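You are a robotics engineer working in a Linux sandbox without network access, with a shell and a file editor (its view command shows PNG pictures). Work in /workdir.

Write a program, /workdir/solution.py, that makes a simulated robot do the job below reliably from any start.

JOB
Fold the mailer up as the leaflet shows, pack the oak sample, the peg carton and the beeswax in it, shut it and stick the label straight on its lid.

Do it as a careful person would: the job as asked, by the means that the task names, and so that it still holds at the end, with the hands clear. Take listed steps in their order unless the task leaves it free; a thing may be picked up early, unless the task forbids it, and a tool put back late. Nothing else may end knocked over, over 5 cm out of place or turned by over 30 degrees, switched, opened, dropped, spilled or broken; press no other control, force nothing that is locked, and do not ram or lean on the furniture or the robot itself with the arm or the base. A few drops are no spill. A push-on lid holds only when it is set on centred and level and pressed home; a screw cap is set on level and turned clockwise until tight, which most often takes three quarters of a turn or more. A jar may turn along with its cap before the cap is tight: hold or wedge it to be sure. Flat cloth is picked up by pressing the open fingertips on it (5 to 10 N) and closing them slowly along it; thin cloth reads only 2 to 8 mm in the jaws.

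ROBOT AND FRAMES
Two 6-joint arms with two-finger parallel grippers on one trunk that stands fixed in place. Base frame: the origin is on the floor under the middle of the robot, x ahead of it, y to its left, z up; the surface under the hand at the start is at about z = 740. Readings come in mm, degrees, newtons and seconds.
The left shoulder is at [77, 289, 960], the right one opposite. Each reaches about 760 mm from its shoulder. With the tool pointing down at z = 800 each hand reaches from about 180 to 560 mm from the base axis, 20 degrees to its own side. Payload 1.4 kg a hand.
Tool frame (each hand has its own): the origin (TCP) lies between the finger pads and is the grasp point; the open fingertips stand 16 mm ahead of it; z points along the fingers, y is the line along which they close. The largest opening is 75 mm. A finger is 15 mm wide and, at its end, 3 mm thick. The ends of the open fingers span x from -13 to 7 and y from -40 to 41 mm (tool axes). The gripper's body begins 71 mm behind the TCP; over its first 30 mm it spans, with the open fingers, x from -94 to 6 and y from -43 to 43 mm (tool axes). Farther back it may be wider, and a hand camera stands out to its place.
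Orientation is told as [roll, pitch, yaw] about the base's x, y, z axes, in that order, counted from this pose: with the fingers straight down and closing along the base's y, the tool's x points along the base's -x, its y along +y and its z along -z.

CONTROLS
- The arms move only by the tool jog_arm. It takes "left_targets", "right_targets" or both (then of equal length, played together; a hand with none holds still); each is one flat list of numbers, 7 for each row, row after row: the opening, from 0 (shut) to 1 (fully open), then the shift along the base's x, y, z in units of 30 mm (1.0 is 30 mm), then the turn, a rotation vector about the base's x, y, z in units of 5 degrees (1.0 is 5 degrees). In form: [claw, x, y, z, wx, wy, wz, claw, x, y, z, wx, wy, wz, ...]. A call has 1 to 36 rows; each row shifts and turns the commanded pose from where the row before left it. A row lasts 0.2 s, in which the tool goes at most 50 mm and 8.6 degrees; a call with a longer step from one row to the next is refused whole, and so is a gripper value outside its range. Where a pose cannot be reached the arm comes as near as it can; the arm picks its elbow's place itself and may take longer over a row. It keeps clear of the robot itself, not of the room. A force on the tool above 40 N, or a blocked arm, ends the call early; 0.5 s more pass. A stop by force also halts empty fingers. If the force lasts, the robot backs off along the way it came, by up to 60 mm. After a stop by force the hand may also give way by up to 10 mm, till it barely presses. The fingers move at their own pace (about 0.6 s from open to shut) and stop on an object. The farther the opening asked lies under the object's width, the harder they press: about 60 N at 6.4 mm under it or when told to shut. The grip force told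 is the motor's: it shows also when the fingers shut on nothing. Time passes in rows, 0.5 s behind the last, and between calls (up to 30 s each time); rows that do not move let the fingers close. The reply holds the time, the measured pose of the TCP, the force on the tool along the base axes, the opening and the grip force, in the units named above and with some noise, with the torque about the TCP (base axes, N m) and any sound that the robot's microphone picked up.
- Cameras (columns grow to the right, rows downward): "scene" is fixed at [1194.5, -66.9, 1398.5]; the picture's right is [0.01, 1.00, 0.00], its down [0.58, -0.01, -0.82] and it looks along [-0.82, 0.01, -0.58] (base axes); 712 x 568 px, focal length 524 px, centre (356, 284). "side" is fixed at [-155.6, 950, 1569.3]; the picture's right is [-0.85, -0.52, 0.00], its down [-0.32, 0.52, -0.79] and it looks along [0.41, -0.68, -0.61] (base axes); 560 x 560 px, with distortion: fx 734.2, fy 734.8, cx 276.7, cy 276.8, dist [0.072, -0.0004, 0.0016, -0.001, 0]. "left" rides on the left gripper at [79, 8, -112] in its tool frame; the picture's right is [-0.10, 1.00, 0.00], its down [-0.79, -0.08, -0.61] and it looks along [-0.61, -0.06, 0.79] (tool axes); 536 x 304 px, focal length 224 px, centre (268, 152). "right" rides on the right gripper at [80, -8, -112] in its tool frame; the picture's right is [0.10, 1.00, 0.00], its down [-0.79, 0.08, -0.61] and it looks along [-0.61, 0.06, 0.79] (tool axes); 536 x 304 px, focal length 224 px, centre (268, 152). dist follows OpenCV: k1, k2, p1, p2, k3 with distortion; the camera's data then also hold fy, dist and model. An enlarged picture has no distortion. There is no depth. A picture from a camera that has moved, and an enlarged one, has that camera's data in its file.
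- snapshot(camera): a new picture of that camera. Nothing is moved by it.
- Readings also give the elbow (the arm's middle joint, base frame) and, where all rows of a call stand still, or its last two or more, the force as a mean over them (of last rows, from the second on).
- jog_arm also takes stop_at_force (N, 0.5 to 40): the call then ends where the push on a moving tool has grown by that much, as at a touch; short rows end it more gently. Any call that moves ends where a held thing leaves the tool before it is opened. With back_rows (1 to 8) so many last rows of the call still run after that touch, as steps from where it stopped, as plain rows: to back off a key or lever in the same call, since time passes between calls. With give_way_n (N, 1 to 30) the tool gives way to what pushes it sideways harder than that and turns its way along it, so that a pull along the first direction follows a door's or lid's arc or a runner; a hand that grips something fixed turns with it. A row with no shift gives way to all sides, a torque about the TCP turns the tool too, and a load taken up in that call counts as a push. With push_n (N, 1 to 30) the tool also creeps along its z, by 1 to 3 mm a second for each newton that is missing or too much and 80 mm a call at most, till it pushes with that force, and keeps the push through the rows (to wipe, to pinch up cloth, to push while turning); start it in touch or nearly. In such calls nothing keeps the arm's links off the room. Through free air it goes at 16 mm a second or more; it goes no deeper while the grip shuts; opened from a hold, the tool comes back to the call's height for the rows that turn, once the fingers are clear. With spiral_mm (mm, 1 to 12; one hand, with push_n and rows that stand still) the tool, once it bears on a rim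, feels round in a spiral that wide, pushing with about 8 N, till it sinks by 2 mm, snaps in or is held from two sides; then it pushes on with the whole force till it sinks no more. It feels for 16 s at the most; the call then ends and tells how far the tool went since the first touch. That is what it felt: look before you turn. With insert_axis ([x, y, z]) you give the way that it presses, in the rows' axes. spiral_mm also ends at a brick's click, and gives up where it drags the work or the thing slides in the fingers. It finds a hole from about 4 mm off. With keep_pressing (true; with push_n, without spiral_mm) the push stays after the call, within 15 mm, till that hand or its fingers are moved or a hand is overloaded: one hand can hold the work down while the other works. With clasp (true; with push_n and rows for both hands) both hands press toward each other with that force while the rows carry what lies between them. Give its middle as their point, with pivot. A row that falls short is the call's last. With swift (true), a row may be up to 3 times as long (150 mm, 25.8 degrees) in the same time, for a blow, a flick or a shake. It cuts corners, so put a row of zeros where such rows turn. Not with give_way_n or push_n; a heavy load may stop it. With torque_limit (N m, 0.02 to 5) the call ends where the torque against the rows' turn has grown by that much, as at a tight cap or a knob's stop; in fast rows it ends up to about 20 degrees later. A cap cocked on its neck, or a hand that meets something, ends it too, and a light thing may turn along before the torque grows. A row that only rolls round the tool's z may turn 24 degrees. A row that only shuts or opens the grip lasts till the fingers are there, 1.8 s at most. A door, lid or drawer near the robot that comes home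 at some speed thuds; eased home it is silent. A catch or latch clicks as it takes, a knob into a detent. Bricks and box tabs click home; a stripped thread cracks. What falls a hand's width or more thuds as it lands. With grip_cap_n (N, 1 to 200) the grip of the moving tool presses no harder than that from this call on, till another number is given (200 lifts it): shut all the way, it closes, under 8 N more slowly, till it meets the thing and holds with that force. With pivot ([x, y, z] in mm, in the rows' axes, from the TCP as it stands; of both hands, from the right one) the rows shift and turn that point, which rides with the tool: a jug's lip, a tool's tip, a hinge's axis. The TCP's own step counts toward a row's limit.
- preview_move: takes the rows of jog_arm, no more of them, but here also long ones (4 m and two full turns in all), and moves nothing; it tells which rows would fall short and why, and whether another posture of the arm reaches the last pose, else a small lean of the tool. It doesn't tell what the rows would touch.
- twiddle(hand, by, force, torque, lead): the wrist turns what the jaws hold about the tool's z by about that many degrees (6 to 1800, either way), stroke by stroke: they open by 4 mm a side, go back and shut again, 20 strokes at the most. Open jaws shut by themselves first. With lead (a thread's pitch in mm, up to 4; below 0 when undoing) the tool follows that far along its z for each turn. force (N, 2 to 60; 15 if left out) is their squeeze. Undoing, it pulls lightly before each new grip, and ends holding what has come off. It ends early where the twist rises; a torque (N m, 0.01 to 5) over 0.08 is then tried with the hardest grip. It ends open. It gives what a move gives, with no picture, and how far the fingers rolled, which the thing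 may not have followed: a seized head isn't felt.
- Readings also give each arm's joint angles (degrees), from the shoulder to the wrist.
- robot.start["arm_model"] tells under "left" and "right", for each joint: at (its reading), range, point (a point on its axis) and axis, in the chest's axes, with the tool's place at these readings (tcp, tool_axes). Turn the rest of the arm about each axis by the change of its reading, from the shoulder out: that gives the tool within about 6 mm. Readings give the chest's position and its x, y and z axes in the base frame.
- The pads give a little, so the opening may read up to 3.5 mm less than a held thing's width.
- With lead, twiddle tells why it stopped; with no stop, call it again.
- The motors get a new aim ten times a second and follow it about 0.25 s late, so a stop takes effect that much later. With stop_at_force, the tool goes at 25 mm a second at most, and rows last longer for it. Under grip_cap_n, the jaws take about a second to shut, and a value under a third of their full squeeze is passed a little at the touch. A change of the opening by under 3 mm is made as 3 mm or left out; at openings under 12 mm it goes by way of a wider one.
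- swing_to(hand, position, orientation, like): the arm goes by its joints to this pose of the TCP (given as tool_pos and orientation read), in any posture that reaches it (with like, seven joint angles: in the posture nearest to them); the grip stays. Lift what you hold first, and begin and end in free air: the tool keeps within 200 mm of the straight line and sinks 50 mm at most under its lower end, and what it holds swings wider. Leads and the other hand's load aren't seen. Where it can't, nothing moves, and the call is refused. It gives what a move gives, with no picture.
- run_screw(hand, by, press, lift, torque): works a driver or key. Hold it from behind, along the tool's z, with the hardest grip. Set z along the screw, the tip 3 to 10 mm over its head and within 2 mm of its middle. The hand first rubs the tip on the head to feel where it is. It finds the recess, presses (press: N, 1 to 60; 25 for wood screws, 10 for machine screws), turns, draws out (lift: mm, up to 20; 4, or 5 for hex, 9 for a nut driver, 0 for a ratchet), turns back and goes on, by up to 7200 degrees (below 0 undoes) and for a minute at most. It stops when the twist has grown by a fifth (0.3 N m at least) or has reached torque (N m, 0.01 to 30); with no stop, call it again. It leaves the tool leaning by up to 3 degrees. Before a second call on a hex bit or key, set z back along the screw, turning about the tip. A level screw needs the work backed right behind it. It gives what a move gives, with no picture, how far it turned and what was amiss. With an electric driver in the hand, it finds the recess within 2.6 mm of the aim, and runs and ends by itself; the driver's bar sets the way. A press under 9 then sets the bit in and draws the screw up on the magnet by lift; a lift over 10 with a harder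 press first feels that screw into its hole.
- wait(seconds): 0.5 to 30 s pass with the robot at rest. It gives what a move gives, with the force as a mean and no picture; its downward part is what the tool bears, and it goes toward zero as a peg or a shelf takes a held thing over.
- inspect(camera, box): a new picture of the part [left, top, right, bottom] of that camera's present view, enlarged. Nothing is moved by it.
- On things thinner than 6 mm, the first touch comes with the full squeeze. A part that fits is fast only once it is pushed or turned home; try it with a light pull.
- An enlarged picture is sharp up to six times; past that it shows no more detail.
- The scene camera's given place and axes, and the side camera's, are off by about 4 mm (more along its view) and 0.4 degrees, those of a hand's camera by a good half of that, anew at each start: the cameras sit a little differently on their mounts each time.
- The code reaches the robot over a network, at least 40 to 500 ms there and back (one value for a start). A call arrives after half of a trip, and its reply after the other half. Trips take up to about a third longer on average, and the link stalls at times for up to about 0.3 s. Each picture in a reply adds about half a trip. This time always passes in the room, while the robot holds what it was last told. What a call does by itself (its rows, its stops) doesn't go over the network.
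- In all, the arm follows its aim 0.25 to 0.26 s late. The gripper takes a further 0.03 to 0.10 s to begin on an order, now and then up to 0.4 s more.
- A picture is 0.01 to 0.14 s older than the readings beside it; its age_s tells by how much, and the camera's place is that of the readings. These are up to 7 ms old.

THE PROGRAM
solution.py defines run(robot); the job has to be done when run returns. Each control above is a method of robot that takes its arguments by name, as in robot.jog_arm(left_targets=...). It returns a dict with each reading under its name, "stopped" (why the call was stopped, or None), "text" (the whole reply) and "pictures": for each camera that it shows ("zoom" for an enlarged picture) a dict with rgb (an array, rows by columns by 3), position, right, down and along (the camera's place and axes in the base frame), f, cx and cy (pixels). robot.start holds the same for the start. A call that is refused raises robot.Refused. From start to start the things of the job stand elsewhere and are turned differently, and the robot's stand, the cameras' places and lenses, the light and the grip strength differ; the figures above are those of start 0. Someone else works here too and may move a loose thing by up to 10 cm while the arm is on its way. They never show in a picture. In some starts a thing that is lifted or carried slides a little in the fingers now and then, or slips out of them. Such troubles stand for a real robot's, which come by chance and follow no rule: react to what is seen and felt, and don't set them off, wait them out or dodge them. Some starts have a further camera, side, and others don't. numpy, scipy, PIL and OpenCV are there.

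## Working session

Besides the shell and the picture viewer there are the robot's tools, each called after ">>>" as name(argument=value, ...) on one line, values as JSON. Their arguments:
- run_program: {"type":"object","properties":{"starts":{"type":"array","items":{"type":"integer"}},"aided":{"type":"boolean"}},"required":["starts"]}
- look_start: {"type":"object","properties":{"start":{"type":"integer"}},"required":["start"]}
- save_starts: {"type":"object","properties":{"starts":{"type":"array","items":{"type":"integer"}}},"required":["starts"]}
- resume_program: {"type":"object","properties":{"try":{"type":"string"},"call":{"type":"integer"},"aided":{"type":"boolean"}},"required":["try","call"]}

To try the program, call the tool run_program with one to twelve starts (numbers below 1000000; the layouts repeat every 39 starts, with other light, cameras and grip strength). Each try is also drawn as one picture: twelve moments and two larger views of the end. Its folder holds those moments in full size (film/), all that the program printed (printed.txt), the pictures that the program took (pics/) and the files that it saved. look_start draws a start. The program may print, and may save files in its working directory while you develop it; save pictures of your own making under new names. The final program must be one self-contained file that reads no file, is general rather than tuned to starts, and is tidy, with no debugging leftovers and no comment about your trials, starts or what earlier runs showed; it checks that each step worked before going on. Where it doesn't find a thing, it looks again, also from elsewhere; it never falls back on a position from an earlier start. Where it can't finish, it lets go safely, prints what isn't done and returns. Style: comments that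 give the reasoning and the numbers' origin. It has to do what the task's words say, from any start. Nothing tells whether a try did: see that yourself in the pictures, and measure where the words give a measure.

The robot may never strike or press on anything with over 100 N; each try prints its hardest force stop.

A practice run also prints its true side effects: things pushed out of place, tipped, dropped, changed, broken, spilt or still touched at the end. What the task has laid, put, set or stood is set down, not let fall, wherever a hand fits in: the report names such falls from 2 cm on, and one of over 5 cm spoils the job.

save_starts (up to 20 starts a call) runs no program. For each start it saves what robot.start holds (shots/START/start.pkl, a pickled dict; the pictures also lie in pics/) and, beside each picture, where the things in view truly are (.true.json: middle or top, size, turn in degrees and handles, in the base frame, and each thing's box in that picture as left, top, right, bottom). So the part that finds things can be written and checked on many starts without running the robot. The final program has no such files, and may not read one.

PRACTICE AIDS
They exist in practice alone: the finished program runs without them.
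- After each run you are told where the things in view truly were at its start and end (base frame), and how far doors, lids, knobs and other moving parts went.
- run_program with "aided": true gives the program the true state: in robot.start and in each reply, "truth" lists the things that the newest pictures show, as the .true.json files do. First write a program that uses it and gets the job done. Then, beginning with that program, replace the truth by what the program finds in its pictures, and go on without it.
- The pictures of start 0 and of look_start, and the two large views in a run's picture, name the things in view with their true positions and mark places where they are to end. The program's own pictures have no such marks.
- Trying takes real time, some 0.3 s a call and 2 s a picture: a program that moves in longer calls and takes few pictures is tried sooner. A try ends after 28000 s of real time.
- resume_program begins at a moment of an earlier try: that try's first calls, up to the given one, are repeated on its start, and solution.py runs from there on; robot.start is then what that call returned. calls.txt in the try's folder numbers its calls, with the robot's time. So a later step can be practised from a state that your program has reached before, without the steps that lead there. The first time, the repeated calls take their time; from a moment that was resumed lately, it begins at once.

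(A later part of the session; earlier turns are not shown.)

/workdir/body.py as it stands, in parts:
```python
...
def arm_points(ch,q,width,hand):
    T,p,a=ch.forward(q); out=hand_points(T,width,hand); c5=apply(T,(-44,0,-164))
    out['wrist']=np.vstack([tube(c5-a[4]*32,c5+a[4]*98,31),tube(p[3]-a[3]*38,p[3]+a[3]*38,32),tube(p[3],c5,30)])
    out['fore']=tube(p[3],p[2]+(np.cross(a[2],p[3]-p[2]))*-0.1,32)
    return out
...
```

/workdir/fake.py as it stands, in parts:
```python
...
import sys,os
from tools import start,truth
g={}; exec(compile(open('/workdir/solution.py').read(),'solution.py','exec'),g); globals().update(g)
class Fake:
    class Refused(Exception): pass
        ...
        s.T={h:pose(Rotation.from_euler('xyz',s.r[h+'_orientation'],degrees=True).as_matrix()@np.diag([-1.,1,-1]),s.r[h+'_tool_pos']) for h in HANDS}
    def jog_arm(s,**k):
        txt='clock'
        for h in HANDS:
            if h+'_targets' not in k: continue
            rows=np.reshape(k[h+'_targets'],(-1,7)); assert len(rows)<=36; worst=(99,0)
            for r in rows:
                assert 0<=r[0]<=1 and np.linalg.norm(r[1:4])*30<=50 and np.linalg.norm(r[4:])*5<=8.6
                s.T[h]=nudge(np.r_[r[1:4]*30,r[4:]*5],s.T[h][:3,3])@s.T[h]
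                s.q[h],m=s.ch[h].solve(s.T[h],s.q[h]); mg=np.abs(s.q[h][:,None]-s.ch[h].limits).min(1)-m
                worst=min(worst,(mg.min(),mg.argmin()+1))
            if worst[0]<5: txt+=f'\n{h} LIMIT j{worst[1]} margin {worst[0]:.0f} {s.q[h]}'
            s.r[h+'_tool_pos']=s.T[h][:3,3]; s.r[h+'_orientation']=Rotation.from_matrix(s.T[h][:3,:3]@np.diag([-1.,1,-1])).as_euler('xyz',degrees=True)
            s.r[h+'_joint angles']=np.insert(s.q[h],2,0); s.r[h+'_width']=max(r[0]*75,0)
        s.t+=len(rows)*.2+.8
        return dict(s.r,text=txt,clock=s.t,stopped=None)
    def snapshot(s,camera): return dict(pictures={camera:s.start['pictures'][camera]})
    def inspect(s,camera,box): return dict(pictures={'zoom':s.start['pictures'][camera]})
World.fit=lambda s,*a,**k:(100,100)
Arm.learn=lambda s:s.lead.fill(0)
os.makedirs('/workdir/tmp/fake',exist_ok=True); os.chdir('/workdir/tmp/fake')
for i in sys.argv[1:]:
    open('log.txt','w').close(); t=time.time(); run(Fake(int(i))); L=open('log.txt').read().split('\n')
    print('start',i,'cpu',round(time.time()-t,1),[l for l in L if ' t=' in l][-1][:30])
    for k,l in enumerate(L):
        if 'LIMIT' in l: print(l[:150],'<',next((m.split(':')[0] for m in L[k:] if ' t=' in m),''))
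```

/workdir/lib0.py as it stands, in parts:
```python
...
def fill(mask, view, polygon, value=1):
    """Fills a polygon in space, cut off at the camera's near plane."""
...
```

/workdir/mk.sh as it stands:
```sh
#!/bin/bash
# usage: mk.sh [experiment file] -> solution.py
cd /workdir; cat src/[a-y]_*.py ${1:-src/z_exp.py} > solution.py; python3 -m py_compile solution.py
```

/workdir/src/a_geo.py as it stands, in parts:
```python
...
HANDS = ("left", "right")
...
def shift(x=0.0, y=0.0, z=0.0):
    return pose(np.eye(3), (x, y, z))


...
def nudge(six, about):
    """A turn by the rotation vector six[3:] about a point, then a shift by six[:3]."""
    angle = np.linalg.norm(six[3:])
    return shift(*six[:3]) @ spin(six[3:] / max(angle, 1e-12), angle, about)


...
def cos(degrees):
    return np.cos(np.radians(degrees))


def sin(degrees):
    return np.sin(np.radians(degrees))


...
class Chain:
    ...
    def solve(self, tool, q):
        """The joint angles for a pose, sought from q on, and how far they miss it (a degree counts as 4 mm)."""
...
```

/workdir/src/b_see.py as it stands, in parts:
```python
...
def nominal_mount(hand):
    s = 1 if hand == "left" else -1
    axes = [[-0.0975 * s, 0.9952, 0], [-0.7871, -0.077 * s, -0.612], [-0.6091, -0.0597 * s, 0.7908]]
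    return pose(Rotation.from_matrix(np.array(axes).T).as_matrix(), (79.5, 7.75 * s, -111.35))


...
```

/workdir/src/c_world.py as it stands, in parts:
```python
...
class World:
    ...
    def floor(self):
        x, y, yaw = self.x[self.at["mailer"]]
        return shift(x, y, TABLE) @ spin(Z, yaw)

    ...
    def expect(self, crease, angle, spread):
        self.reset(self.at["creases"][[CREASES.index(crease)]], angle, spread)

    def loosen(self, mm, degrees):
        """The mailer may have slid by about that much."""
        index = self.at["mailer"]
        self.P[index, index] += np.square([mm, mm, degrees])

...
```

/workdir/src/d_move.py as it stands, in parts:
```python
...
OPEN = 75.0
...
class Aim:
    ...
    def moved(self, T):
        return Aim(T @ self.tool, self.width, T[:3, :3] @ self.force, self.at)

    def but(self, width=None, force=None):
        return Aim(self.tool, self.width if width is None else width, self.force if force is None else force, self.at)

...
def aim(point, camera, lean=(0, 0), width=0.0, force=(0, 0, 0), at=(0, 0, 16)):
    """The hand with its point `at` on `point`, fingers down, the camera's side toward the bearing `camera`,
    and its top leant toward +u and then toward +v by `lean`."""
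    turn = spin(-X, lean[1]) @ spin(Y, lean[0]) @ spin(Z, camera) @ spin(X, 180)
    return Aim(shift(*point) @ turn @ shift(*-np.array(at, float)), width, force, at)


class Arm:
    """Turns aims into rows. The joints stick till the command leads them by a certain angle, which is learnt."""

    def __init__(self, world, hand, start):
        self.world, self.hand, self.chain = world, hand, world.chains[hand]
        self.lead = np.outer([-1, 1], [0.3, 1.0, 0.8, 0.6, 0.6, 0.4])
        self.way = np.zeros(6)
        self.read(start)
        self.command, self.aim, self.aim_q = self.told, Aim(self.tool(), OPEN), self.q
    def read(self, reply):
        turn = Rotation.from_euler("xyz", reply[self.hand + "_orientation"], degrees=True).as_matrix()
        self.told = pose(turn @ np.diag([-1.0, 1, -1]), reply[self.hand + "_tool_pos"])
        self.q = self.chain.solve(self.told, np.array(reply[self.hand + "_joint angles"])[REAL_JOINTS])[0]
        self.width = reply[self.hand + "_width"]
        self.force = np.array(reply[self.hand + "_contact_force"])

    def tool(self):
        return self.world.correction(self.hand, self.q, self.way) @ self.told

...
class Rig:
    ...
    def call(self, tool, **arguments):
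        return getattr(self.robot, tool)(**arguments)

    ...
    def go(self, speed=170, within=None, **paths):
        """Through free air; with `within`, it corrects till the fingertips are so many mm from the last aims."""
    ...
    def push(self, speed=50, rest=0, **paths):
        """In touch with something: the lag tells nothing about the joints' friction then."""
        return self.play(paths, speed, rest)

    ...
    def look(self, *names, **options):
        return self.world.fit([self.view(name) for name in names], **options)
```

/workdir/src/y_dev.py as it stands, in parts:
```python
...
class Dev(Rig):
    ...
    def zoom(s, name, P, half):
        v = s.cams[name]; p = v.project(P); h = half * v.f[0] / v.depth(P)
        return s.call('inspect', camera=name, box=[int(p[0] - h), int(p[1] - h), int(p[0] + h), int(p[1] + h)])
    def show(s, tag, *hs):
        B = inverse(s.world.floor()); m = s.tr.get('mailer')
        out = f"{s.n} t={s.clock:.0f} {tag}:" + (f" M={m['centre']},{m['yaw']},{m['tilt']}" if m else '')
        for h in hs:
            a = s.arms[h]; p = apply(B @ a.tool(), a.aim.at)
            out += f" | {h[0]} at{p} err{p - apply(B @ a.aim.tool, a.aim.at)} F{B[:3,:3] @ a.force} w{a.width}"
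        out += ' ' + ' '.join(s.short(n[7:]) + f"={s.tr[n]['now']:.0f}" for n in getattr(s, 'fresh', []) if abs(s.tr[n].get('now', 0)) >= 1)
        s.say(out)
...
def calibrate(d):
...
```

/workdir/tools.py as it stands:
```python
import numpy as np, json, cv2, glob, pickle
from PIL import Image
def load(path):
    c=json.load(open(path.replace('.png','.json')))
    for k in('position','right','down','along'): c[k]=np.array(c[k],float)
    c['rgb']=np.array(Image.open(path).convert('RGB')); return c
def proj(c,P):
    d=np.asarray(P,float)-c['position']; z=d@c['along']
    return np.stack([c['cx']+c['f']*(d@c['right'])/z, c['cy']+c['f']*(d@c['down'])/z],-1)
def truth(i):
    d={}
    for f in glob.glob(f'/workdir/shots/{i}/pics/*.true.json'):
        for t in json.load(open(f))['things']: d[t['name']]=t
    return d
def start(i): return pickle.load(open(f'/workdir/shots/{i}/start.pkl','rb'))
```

View /workdir/tmp/m.png

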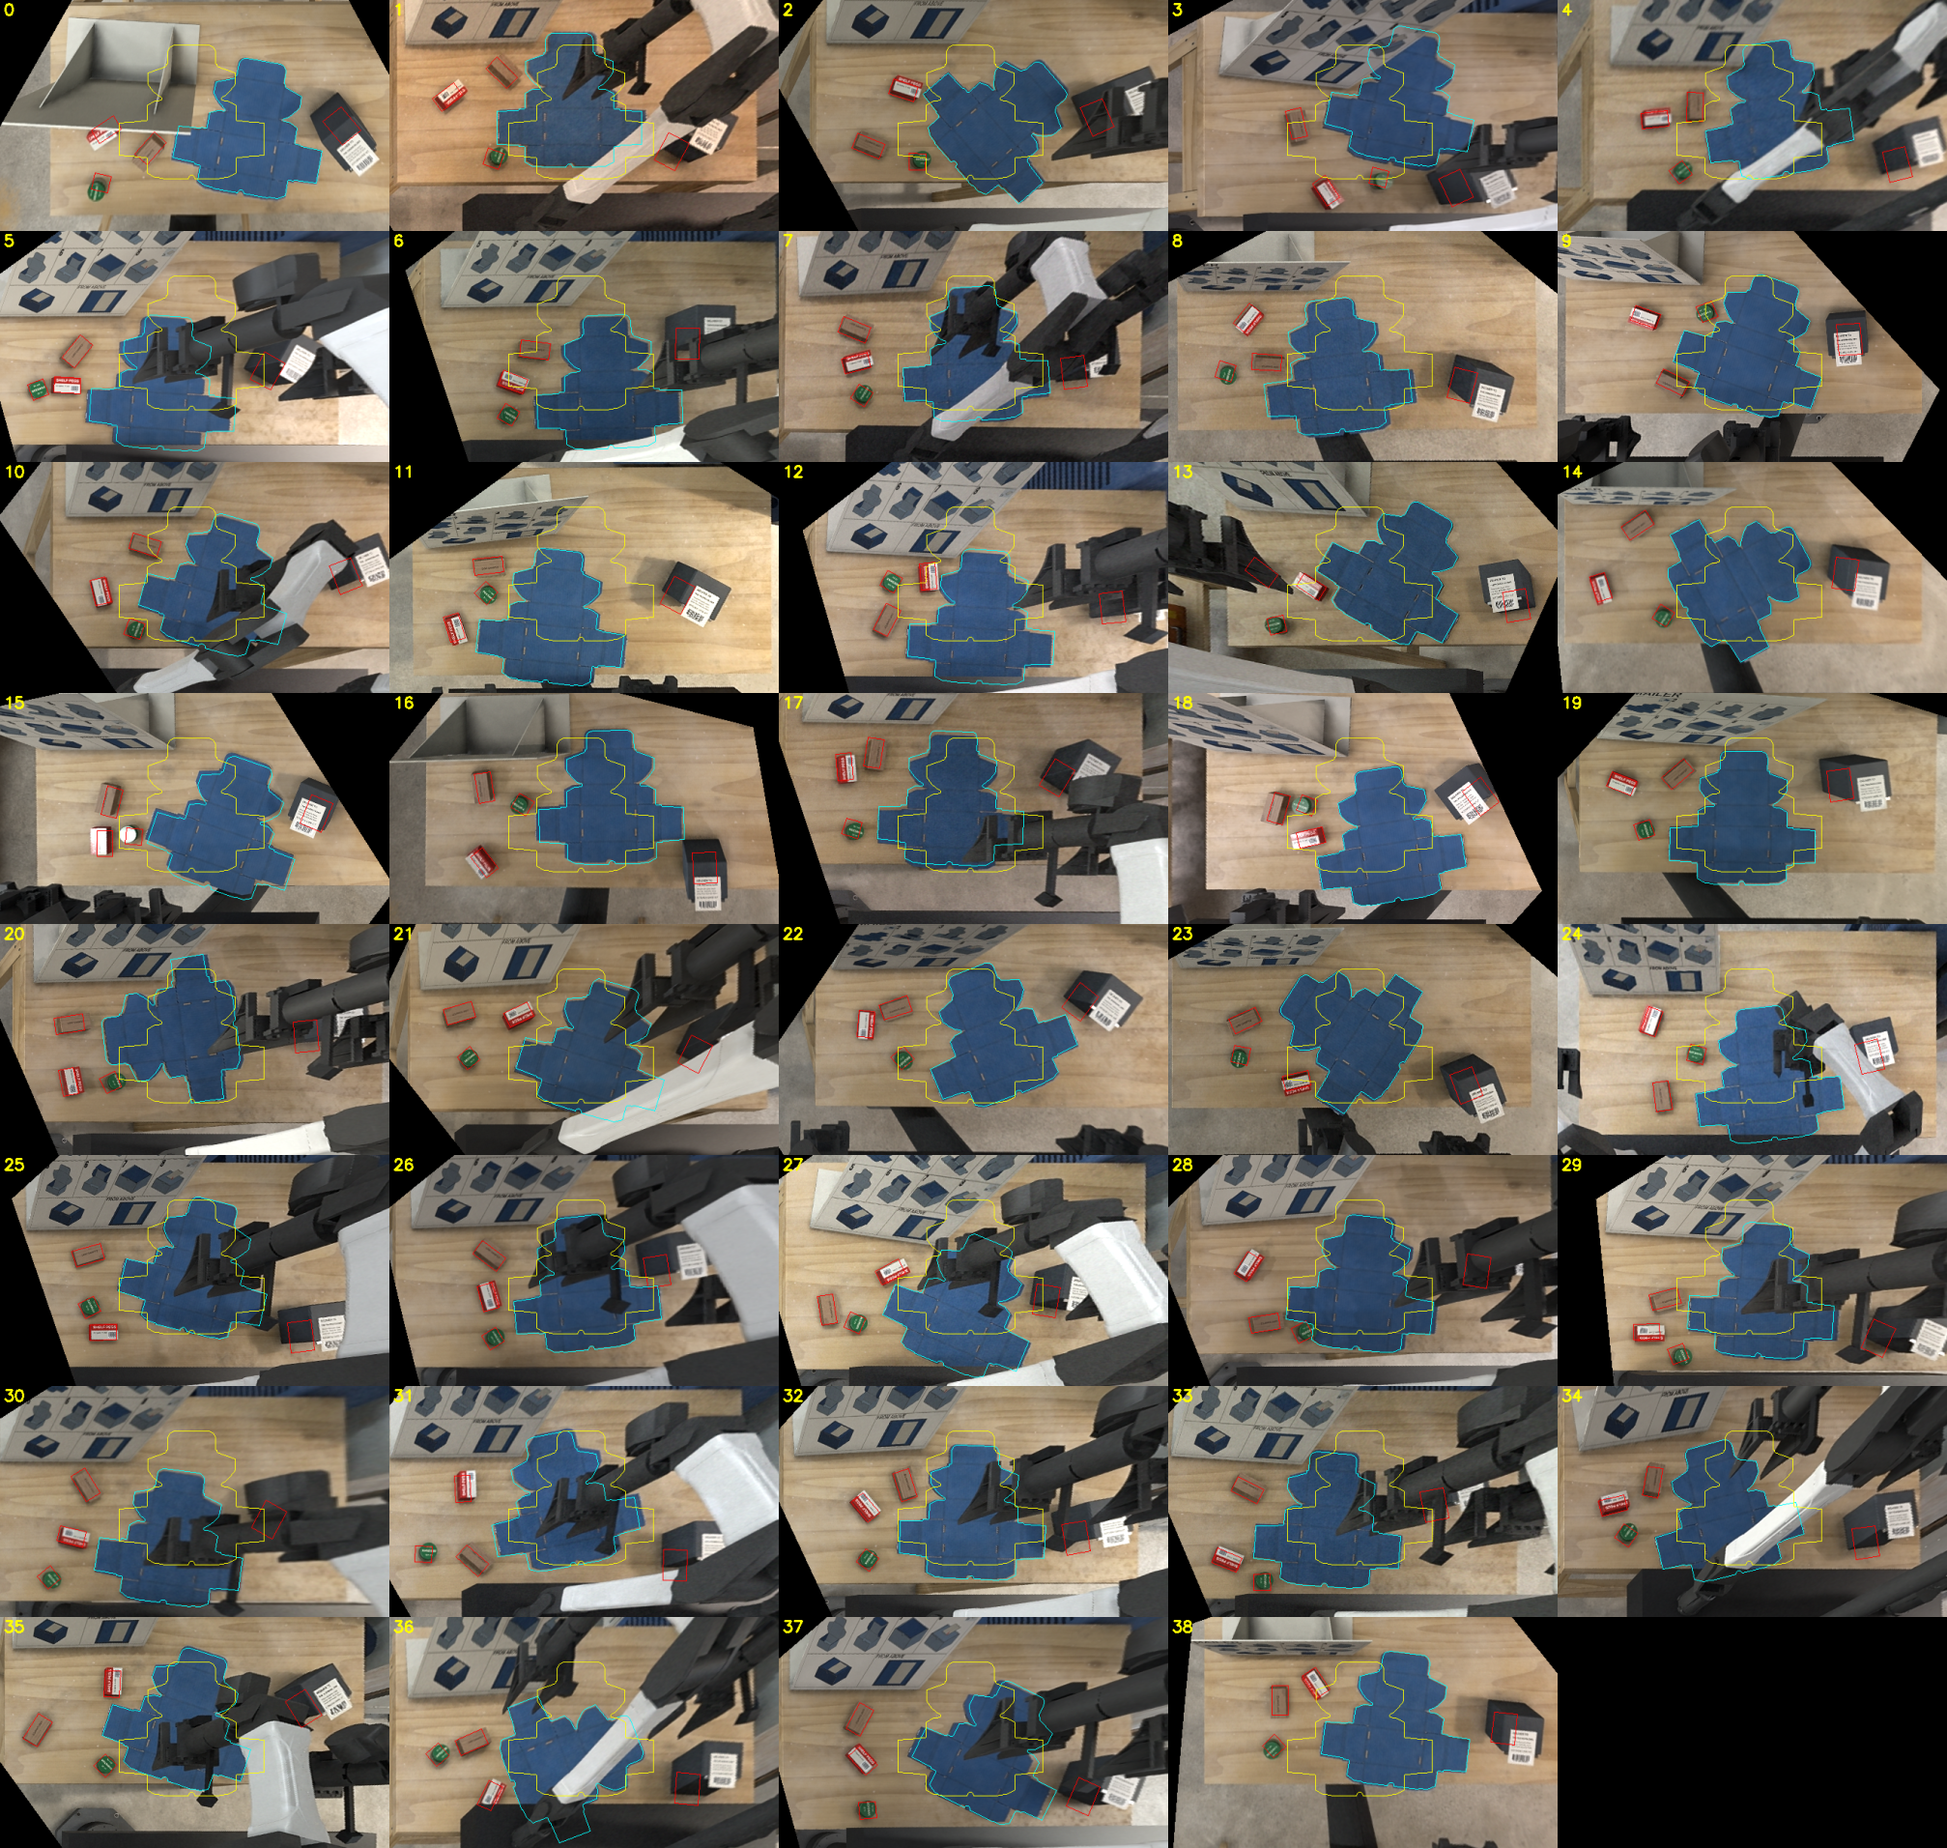

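```bash
cd /workdir && python3 - <<'EOF'
s=open('fake.py').read()
s=s.replace("from tools import start,truth\n","from tools import start,truth\nimport body\n")
a=s.index("    def jog_arm"); b=s.index("    def snapshot")
s=s[:a]+'''    def jog_arm(s,**k):
        txt='clock'; R={h:np.reshape(k[h+'_targets'],(-1,7)) for h in HANDS if h+'_targets' in k}; N=len(next(iter(R.values()))); assert N<=36 and all(len(r)==N for r in R.values())
        worst={}
        def note(key,val,info): 
            if val<worst.get(key,(1e9,))[0]: worst[key]=(val,info)
        for i in range(N):
            for h,rows in R.items():
                r=rows[i]; assert 0<=r[0]<=1 and np.linalg.norm(r[1:4])*30<=50 and np.linalg.norm(r[4:])*5<=8.6
                s.T[h]=nudge(np.r_[r[1:4]*30,r[4:]*5],s.T[h][:3,3])@s.T[h]
                s.q[h],m=s.ch[h].solve(s.T[h],s.q[h]); mg=np.abs(s.q[h][:,None]-s.ch[h].limits).min(1)-m
                if s.q[h][2]<14: mg[2]=min(mg[2],s.q[h][2]-9)
                note(h+' joint',mg.min(),f'j{mg.argmin()+1} {s.q[h].round()}'); s.r[h+'_width']=max(r[0]*75,0)
            if (i%3==0 or i==N-1) and not os.environ.get('FAST'):
                A={h:body.arm_points(s.ch[h],s.q[h],s.r[h+'_width'],h) for h in HANDS}
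                g=body.gap(A['left'],A['right']); note('gap',g[0],f'{g[1:]} row {i}')
                for h in R:
                    note(h+' bar',*body.bar(A[h])); note(h+' table',*min((p[:,2].min()-740,k) for k,p in A[h].items() if k!='finger'))
        for h in R:
            s.r[h+'_tool_pos']=s.T[h][:3,3]; s.r[h+'_orientation']=Rotation.from_matrix(s.T[h][:3,:3]@np.diag([-1.,1,-1])).as_euler('xyz',degrees=True)
            s.r[h+'_joint angles']=np.insert(s.q[h],2,0)
        for key,(v,info) in worst.items():
            if v<{'joint':5,'gap':18,'bar':22,'table':5}[key.split()[-1]]: txt+=f'\\nLIMIT {key} {v:.0f} {info}'
        s.t+=N*.2+.8
        return dict(s.r,text=txt,clock=s.t,stopped=None)
'''+s[b:]
s=s.replace("l[:150]","l[:230].replace('LIMIT ','')").replace("Arm.learn=lambda s:s.lead.fill(0)","Arm.learn=lambda s:s.lead.fill(0)\nfind_mount=g['find_mount']=lambda v,h:(nominal_mount(h),1)")
open('fake.py','w').write(s)
s=open('src/d_move.py').read()
s=s.replace('''class Arm:''','''def fingertip(width, finger=0):
    """The corners of a fingertip (+1 or -1 along the tool's y), or of both (0)."""
    sides = [s * (width / 2 + y) for s in ([finger] if finger else [1, -1]) for y in (0, 4.5)]
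    return np.array([(x, y, 16.3) for x in (-8.5, 7) for y in sides])


def touch(point, way, camera, lean=(0, 0), width=0.0, force=(0, 0, 0), finger=0):
    """As `aim`, with the fingertip that leads along `way` just touching the plane across it at `point`."""
    corners = fingertip(width, finger)
    middle = corners.mean(0)
    turn = aim(point, camera, lean).tool[:3, :3]
    ahead = ((corners - middle) @ turn.T @ way).max()
    return aim(np.array(point) - ahead * np.array(way), camera, lean, width, force, middle)


class Arm:''')
open('src/d_move.py','w').write(s)
EOF
cat > src/z_exp.py <<'EOF'
def experiment(d):
    w = d.world; calibrate(d)
    def F(*aims): return [a.moved(w.floor()) for a in aims]
    def hold(h, p, cam, lean, f=15):
        a = touch((*p, 3), -Z, cam, lean)
        d.go(**{h: F(a.moved(shift(z=40)), a.moved(shift(z=6)))}); d.push(**{h: F(a, a.but(force=-f * Z))})
    def unhold(h):
        a = d.arms[h].aim; d.push(**{h: [a.but(force=0 * Z)]}); d.go(**{h: [a.but(force=0 * Z).moved(shift(z=40))]})
    def pad(v, z, f, width=OPEN, lean=10): return aim((15, v, z), 0, (0, -lean), width, f, at=(0, width / 2, 16.3))
    d.go(right=F(pad(-135, 40, 0 * Z)))
    hold('left', (-15, 35), 180, (-30, 5))
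    d.go(right=F(pad(-131, 6, 0 * Z))); w.loosen(2, 1); d.look('left', 'right')
    d.push(right=F(pad(-130, .8, (0, 0, -1)), pad(-126.5, .8, (0, 5, -.5))), speed=30); d.show('edge', *HANDS)
    def arc(a, f): return pad(-59 - 67.5 * cos(a), .8 + 67.5 * sin(a), (0, f * cos(a) + 2 * sin(a), 2 * cos(a) - f * sin(a)))
    d.push(right=F(arc(3, 5), arc(15, 5), arc(30, 4), arc(45, 1))); d.show('45', *HANDS)
    d.push(right=F(pad(-80, 45, 0 * Z, 60), pad(-61, 45, 0 * Z, 30))); d.show('90', *HANDS)
    d.push(right=F(pad(-125, 55, 0 * Z, 30))); d.show('released', *HANDS)
    w.expect('front', 55, 15); w.loosen(2, 1); d.look('right', 'left')
    unhold('left')
    def behind(a, r=52, gap=0):
        n = np.array([0, sin(a), cos(a)])
        return touch(np.array([68, -59 - r * cos(a), 1.5 + r * sin(a)]) - (1.5 + gap) * n, n, 0, (28, -25 + max(a - 90, 0) * .3))
    d.go(right=F(behind(40, 60, 15)))
    hold('left', (-70, 30), 180, (-30, 5))
    for top in (100, 115, 130, 145, 160):
        d.push(right=F(*[behind(a) for a in range(55, top + 1, 15)]), speed=70); d.show(f'to {top}', *HANDS)
        d.zoom('scene', w.floor()[:3, 3], 200)
        d.push(right=F(*[behind(a) for a in range(top, 54, -15)], behind(55, 60, 8)), speed=70); d.show(f'released', *HANDS)
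    d.call('wait', seconds=10); d.show('waited')
EOF
./mk.sh && python3 fake.py 25 17
```

```text
Traceback (most recent call last):
  File "solution.py", line 741, in run
    try: experiment(d)
         ~~~~~~~~~~^^^
  File "solution.py", line 780, in experiment
    d.call('wait', seconds=10); d.show('waited')
    ~~~~~~^^^^^^^^^^^^^^^^^^^^
  File "solution.py", line 709, in call
    r = super().call(tool, **a); s.n += 1; s.upd(r)
  File "solution.py", line 632, in call
    return getattr(self.robot, tool)(**arguments)
           ~~~~~~~^^^^^^^^^^^^^^^^^^
AttributeError: 'Fake' object has no attribute 'wait'

start 25 cpu 1.7 44 t=53 released: M=[405.0, -4
   7 ['left joint 3 j4 [ 27.  59.  45.  85.  86. -64.]', 'right joint 4 j4 [ 26.  58.  47.  84.  86. -65.]'] < 7 t=7 cal
   13 ["gap 1 ('finger', 'finger') row 4"] < 19 t=16 edge
   19 ["gap 2 ('palm', 'finger') row 2"] < 19 t=16 edge
   20 ["gap 0 ('palm', 'finger') row 6"] < 20 t=19 45
   21 ["gap 0 ('palm', 'finger') row 0"] < 21 t=20 90
   22 ["gap 15 ('palm', 'finger') row 0"] < 22 t=22 released
   27 ['right bar 0 wrist'] < 30 t=32 to 100
   30 ['right bar 0 wrist'] < 30 t=32 to 100
   32 ['right bar 6 wrist'] < 32 t=33 released
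   33 ['right bar 8 wrist'] < 33 t=35 to 115
   35 ['right bar 6 wrist'] < 35 t=37 released
   36 ['right bar 8 wrist'] < 36 t=39 to 130
   38 ['right bar 6 wrist'] < 38 t=42 released
   39 ['right bar 8 wrist'] < 39 t=44 to 145
   41 ['right bar 6 wrist'] < 41 t=47 released
   42 ['right bar 8 wrist'] < 42 t=50 to 160
   44 ['right bar 6 wrist'] < 44 t=53 released
Traceback (most recent call last):
  File "solution.py", line 741, in run
    try: experiment(d)
         ~~~~~~~~~~^^^
  File "solution.py", line 780, in experiment
    d.call('wait', seconds=10); d.show('waited')
    ~~~~~~^^^^^^^^^^^^^^^^^^^^
  File "solution.py", line 709, in call
    r = super().call(tool, **a); s.n += 1; s.upd(r)
  File "solution.py", line 632, in call
    return getattr(self.robot, tool)(**arguments)
           ~~~~~~~^^^^^^^^^^^^^^^^^^
AttributeError: 'Fake' object has no attribute 'wait'

start 17 cpu 1.6 44 t=53 released: M=[422.0, 64
   7 ['right joint -59 j4 [ 32.  70.  22.  86.  85. -59.]'] < 7 t=6 cal
   13 ["gap 13 ('finger', 'palm') row 3"] < 19 t=16 edge
   19 ["gap 0 ('palm', 'finger') row 2"] < 19 t=16 edge
   20 ["gap 1 ('palm', 'finger') row 0"] < 20 t=18 45
   21 ["gap 1 ('palm', 'finger') row 0"] < 21 t=19 90
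   22 ["gap 15 ('palm', 'finger') row 0"] < 22 t=21 released
   27 ['right bar 7 wrist'] < 30 t=31 to 100
   30 ['right bar 16 wrist'] < 30 t=31 to 100
```

```bash
cd /workdir; ls; ls src runs | head -80; wc -l src/*
```

```text
__pycache__
body.py
dv.py
fake.py
lib0.py
mk.sh
mont.py
old
pics
runs
shots
solution.py
src
start0
t1.py
t2.py
t3.py
t5.py
tmp
tools.py
runs:
003_start4
004_start32
005_start32
006_start32
007_start32
008_start32
009_start32
009_start7
010_start19
010_start32
010_start7
011_start30
011_start32
011_start4
012_start26
012_start32
012_start7
012_start71
013_start46
013_start7
013_start71

src:
a_geo.py
b_see.py
c_world.py
d_move.py
y_dev.py
z_exp.py
  195 src/a_geo.py
  194 src/b_see.py
  133 src/c_world.py
  171 src/d_move.py
   58 src/y_dev.py
   29 src/z_exp.py
  780 total
```

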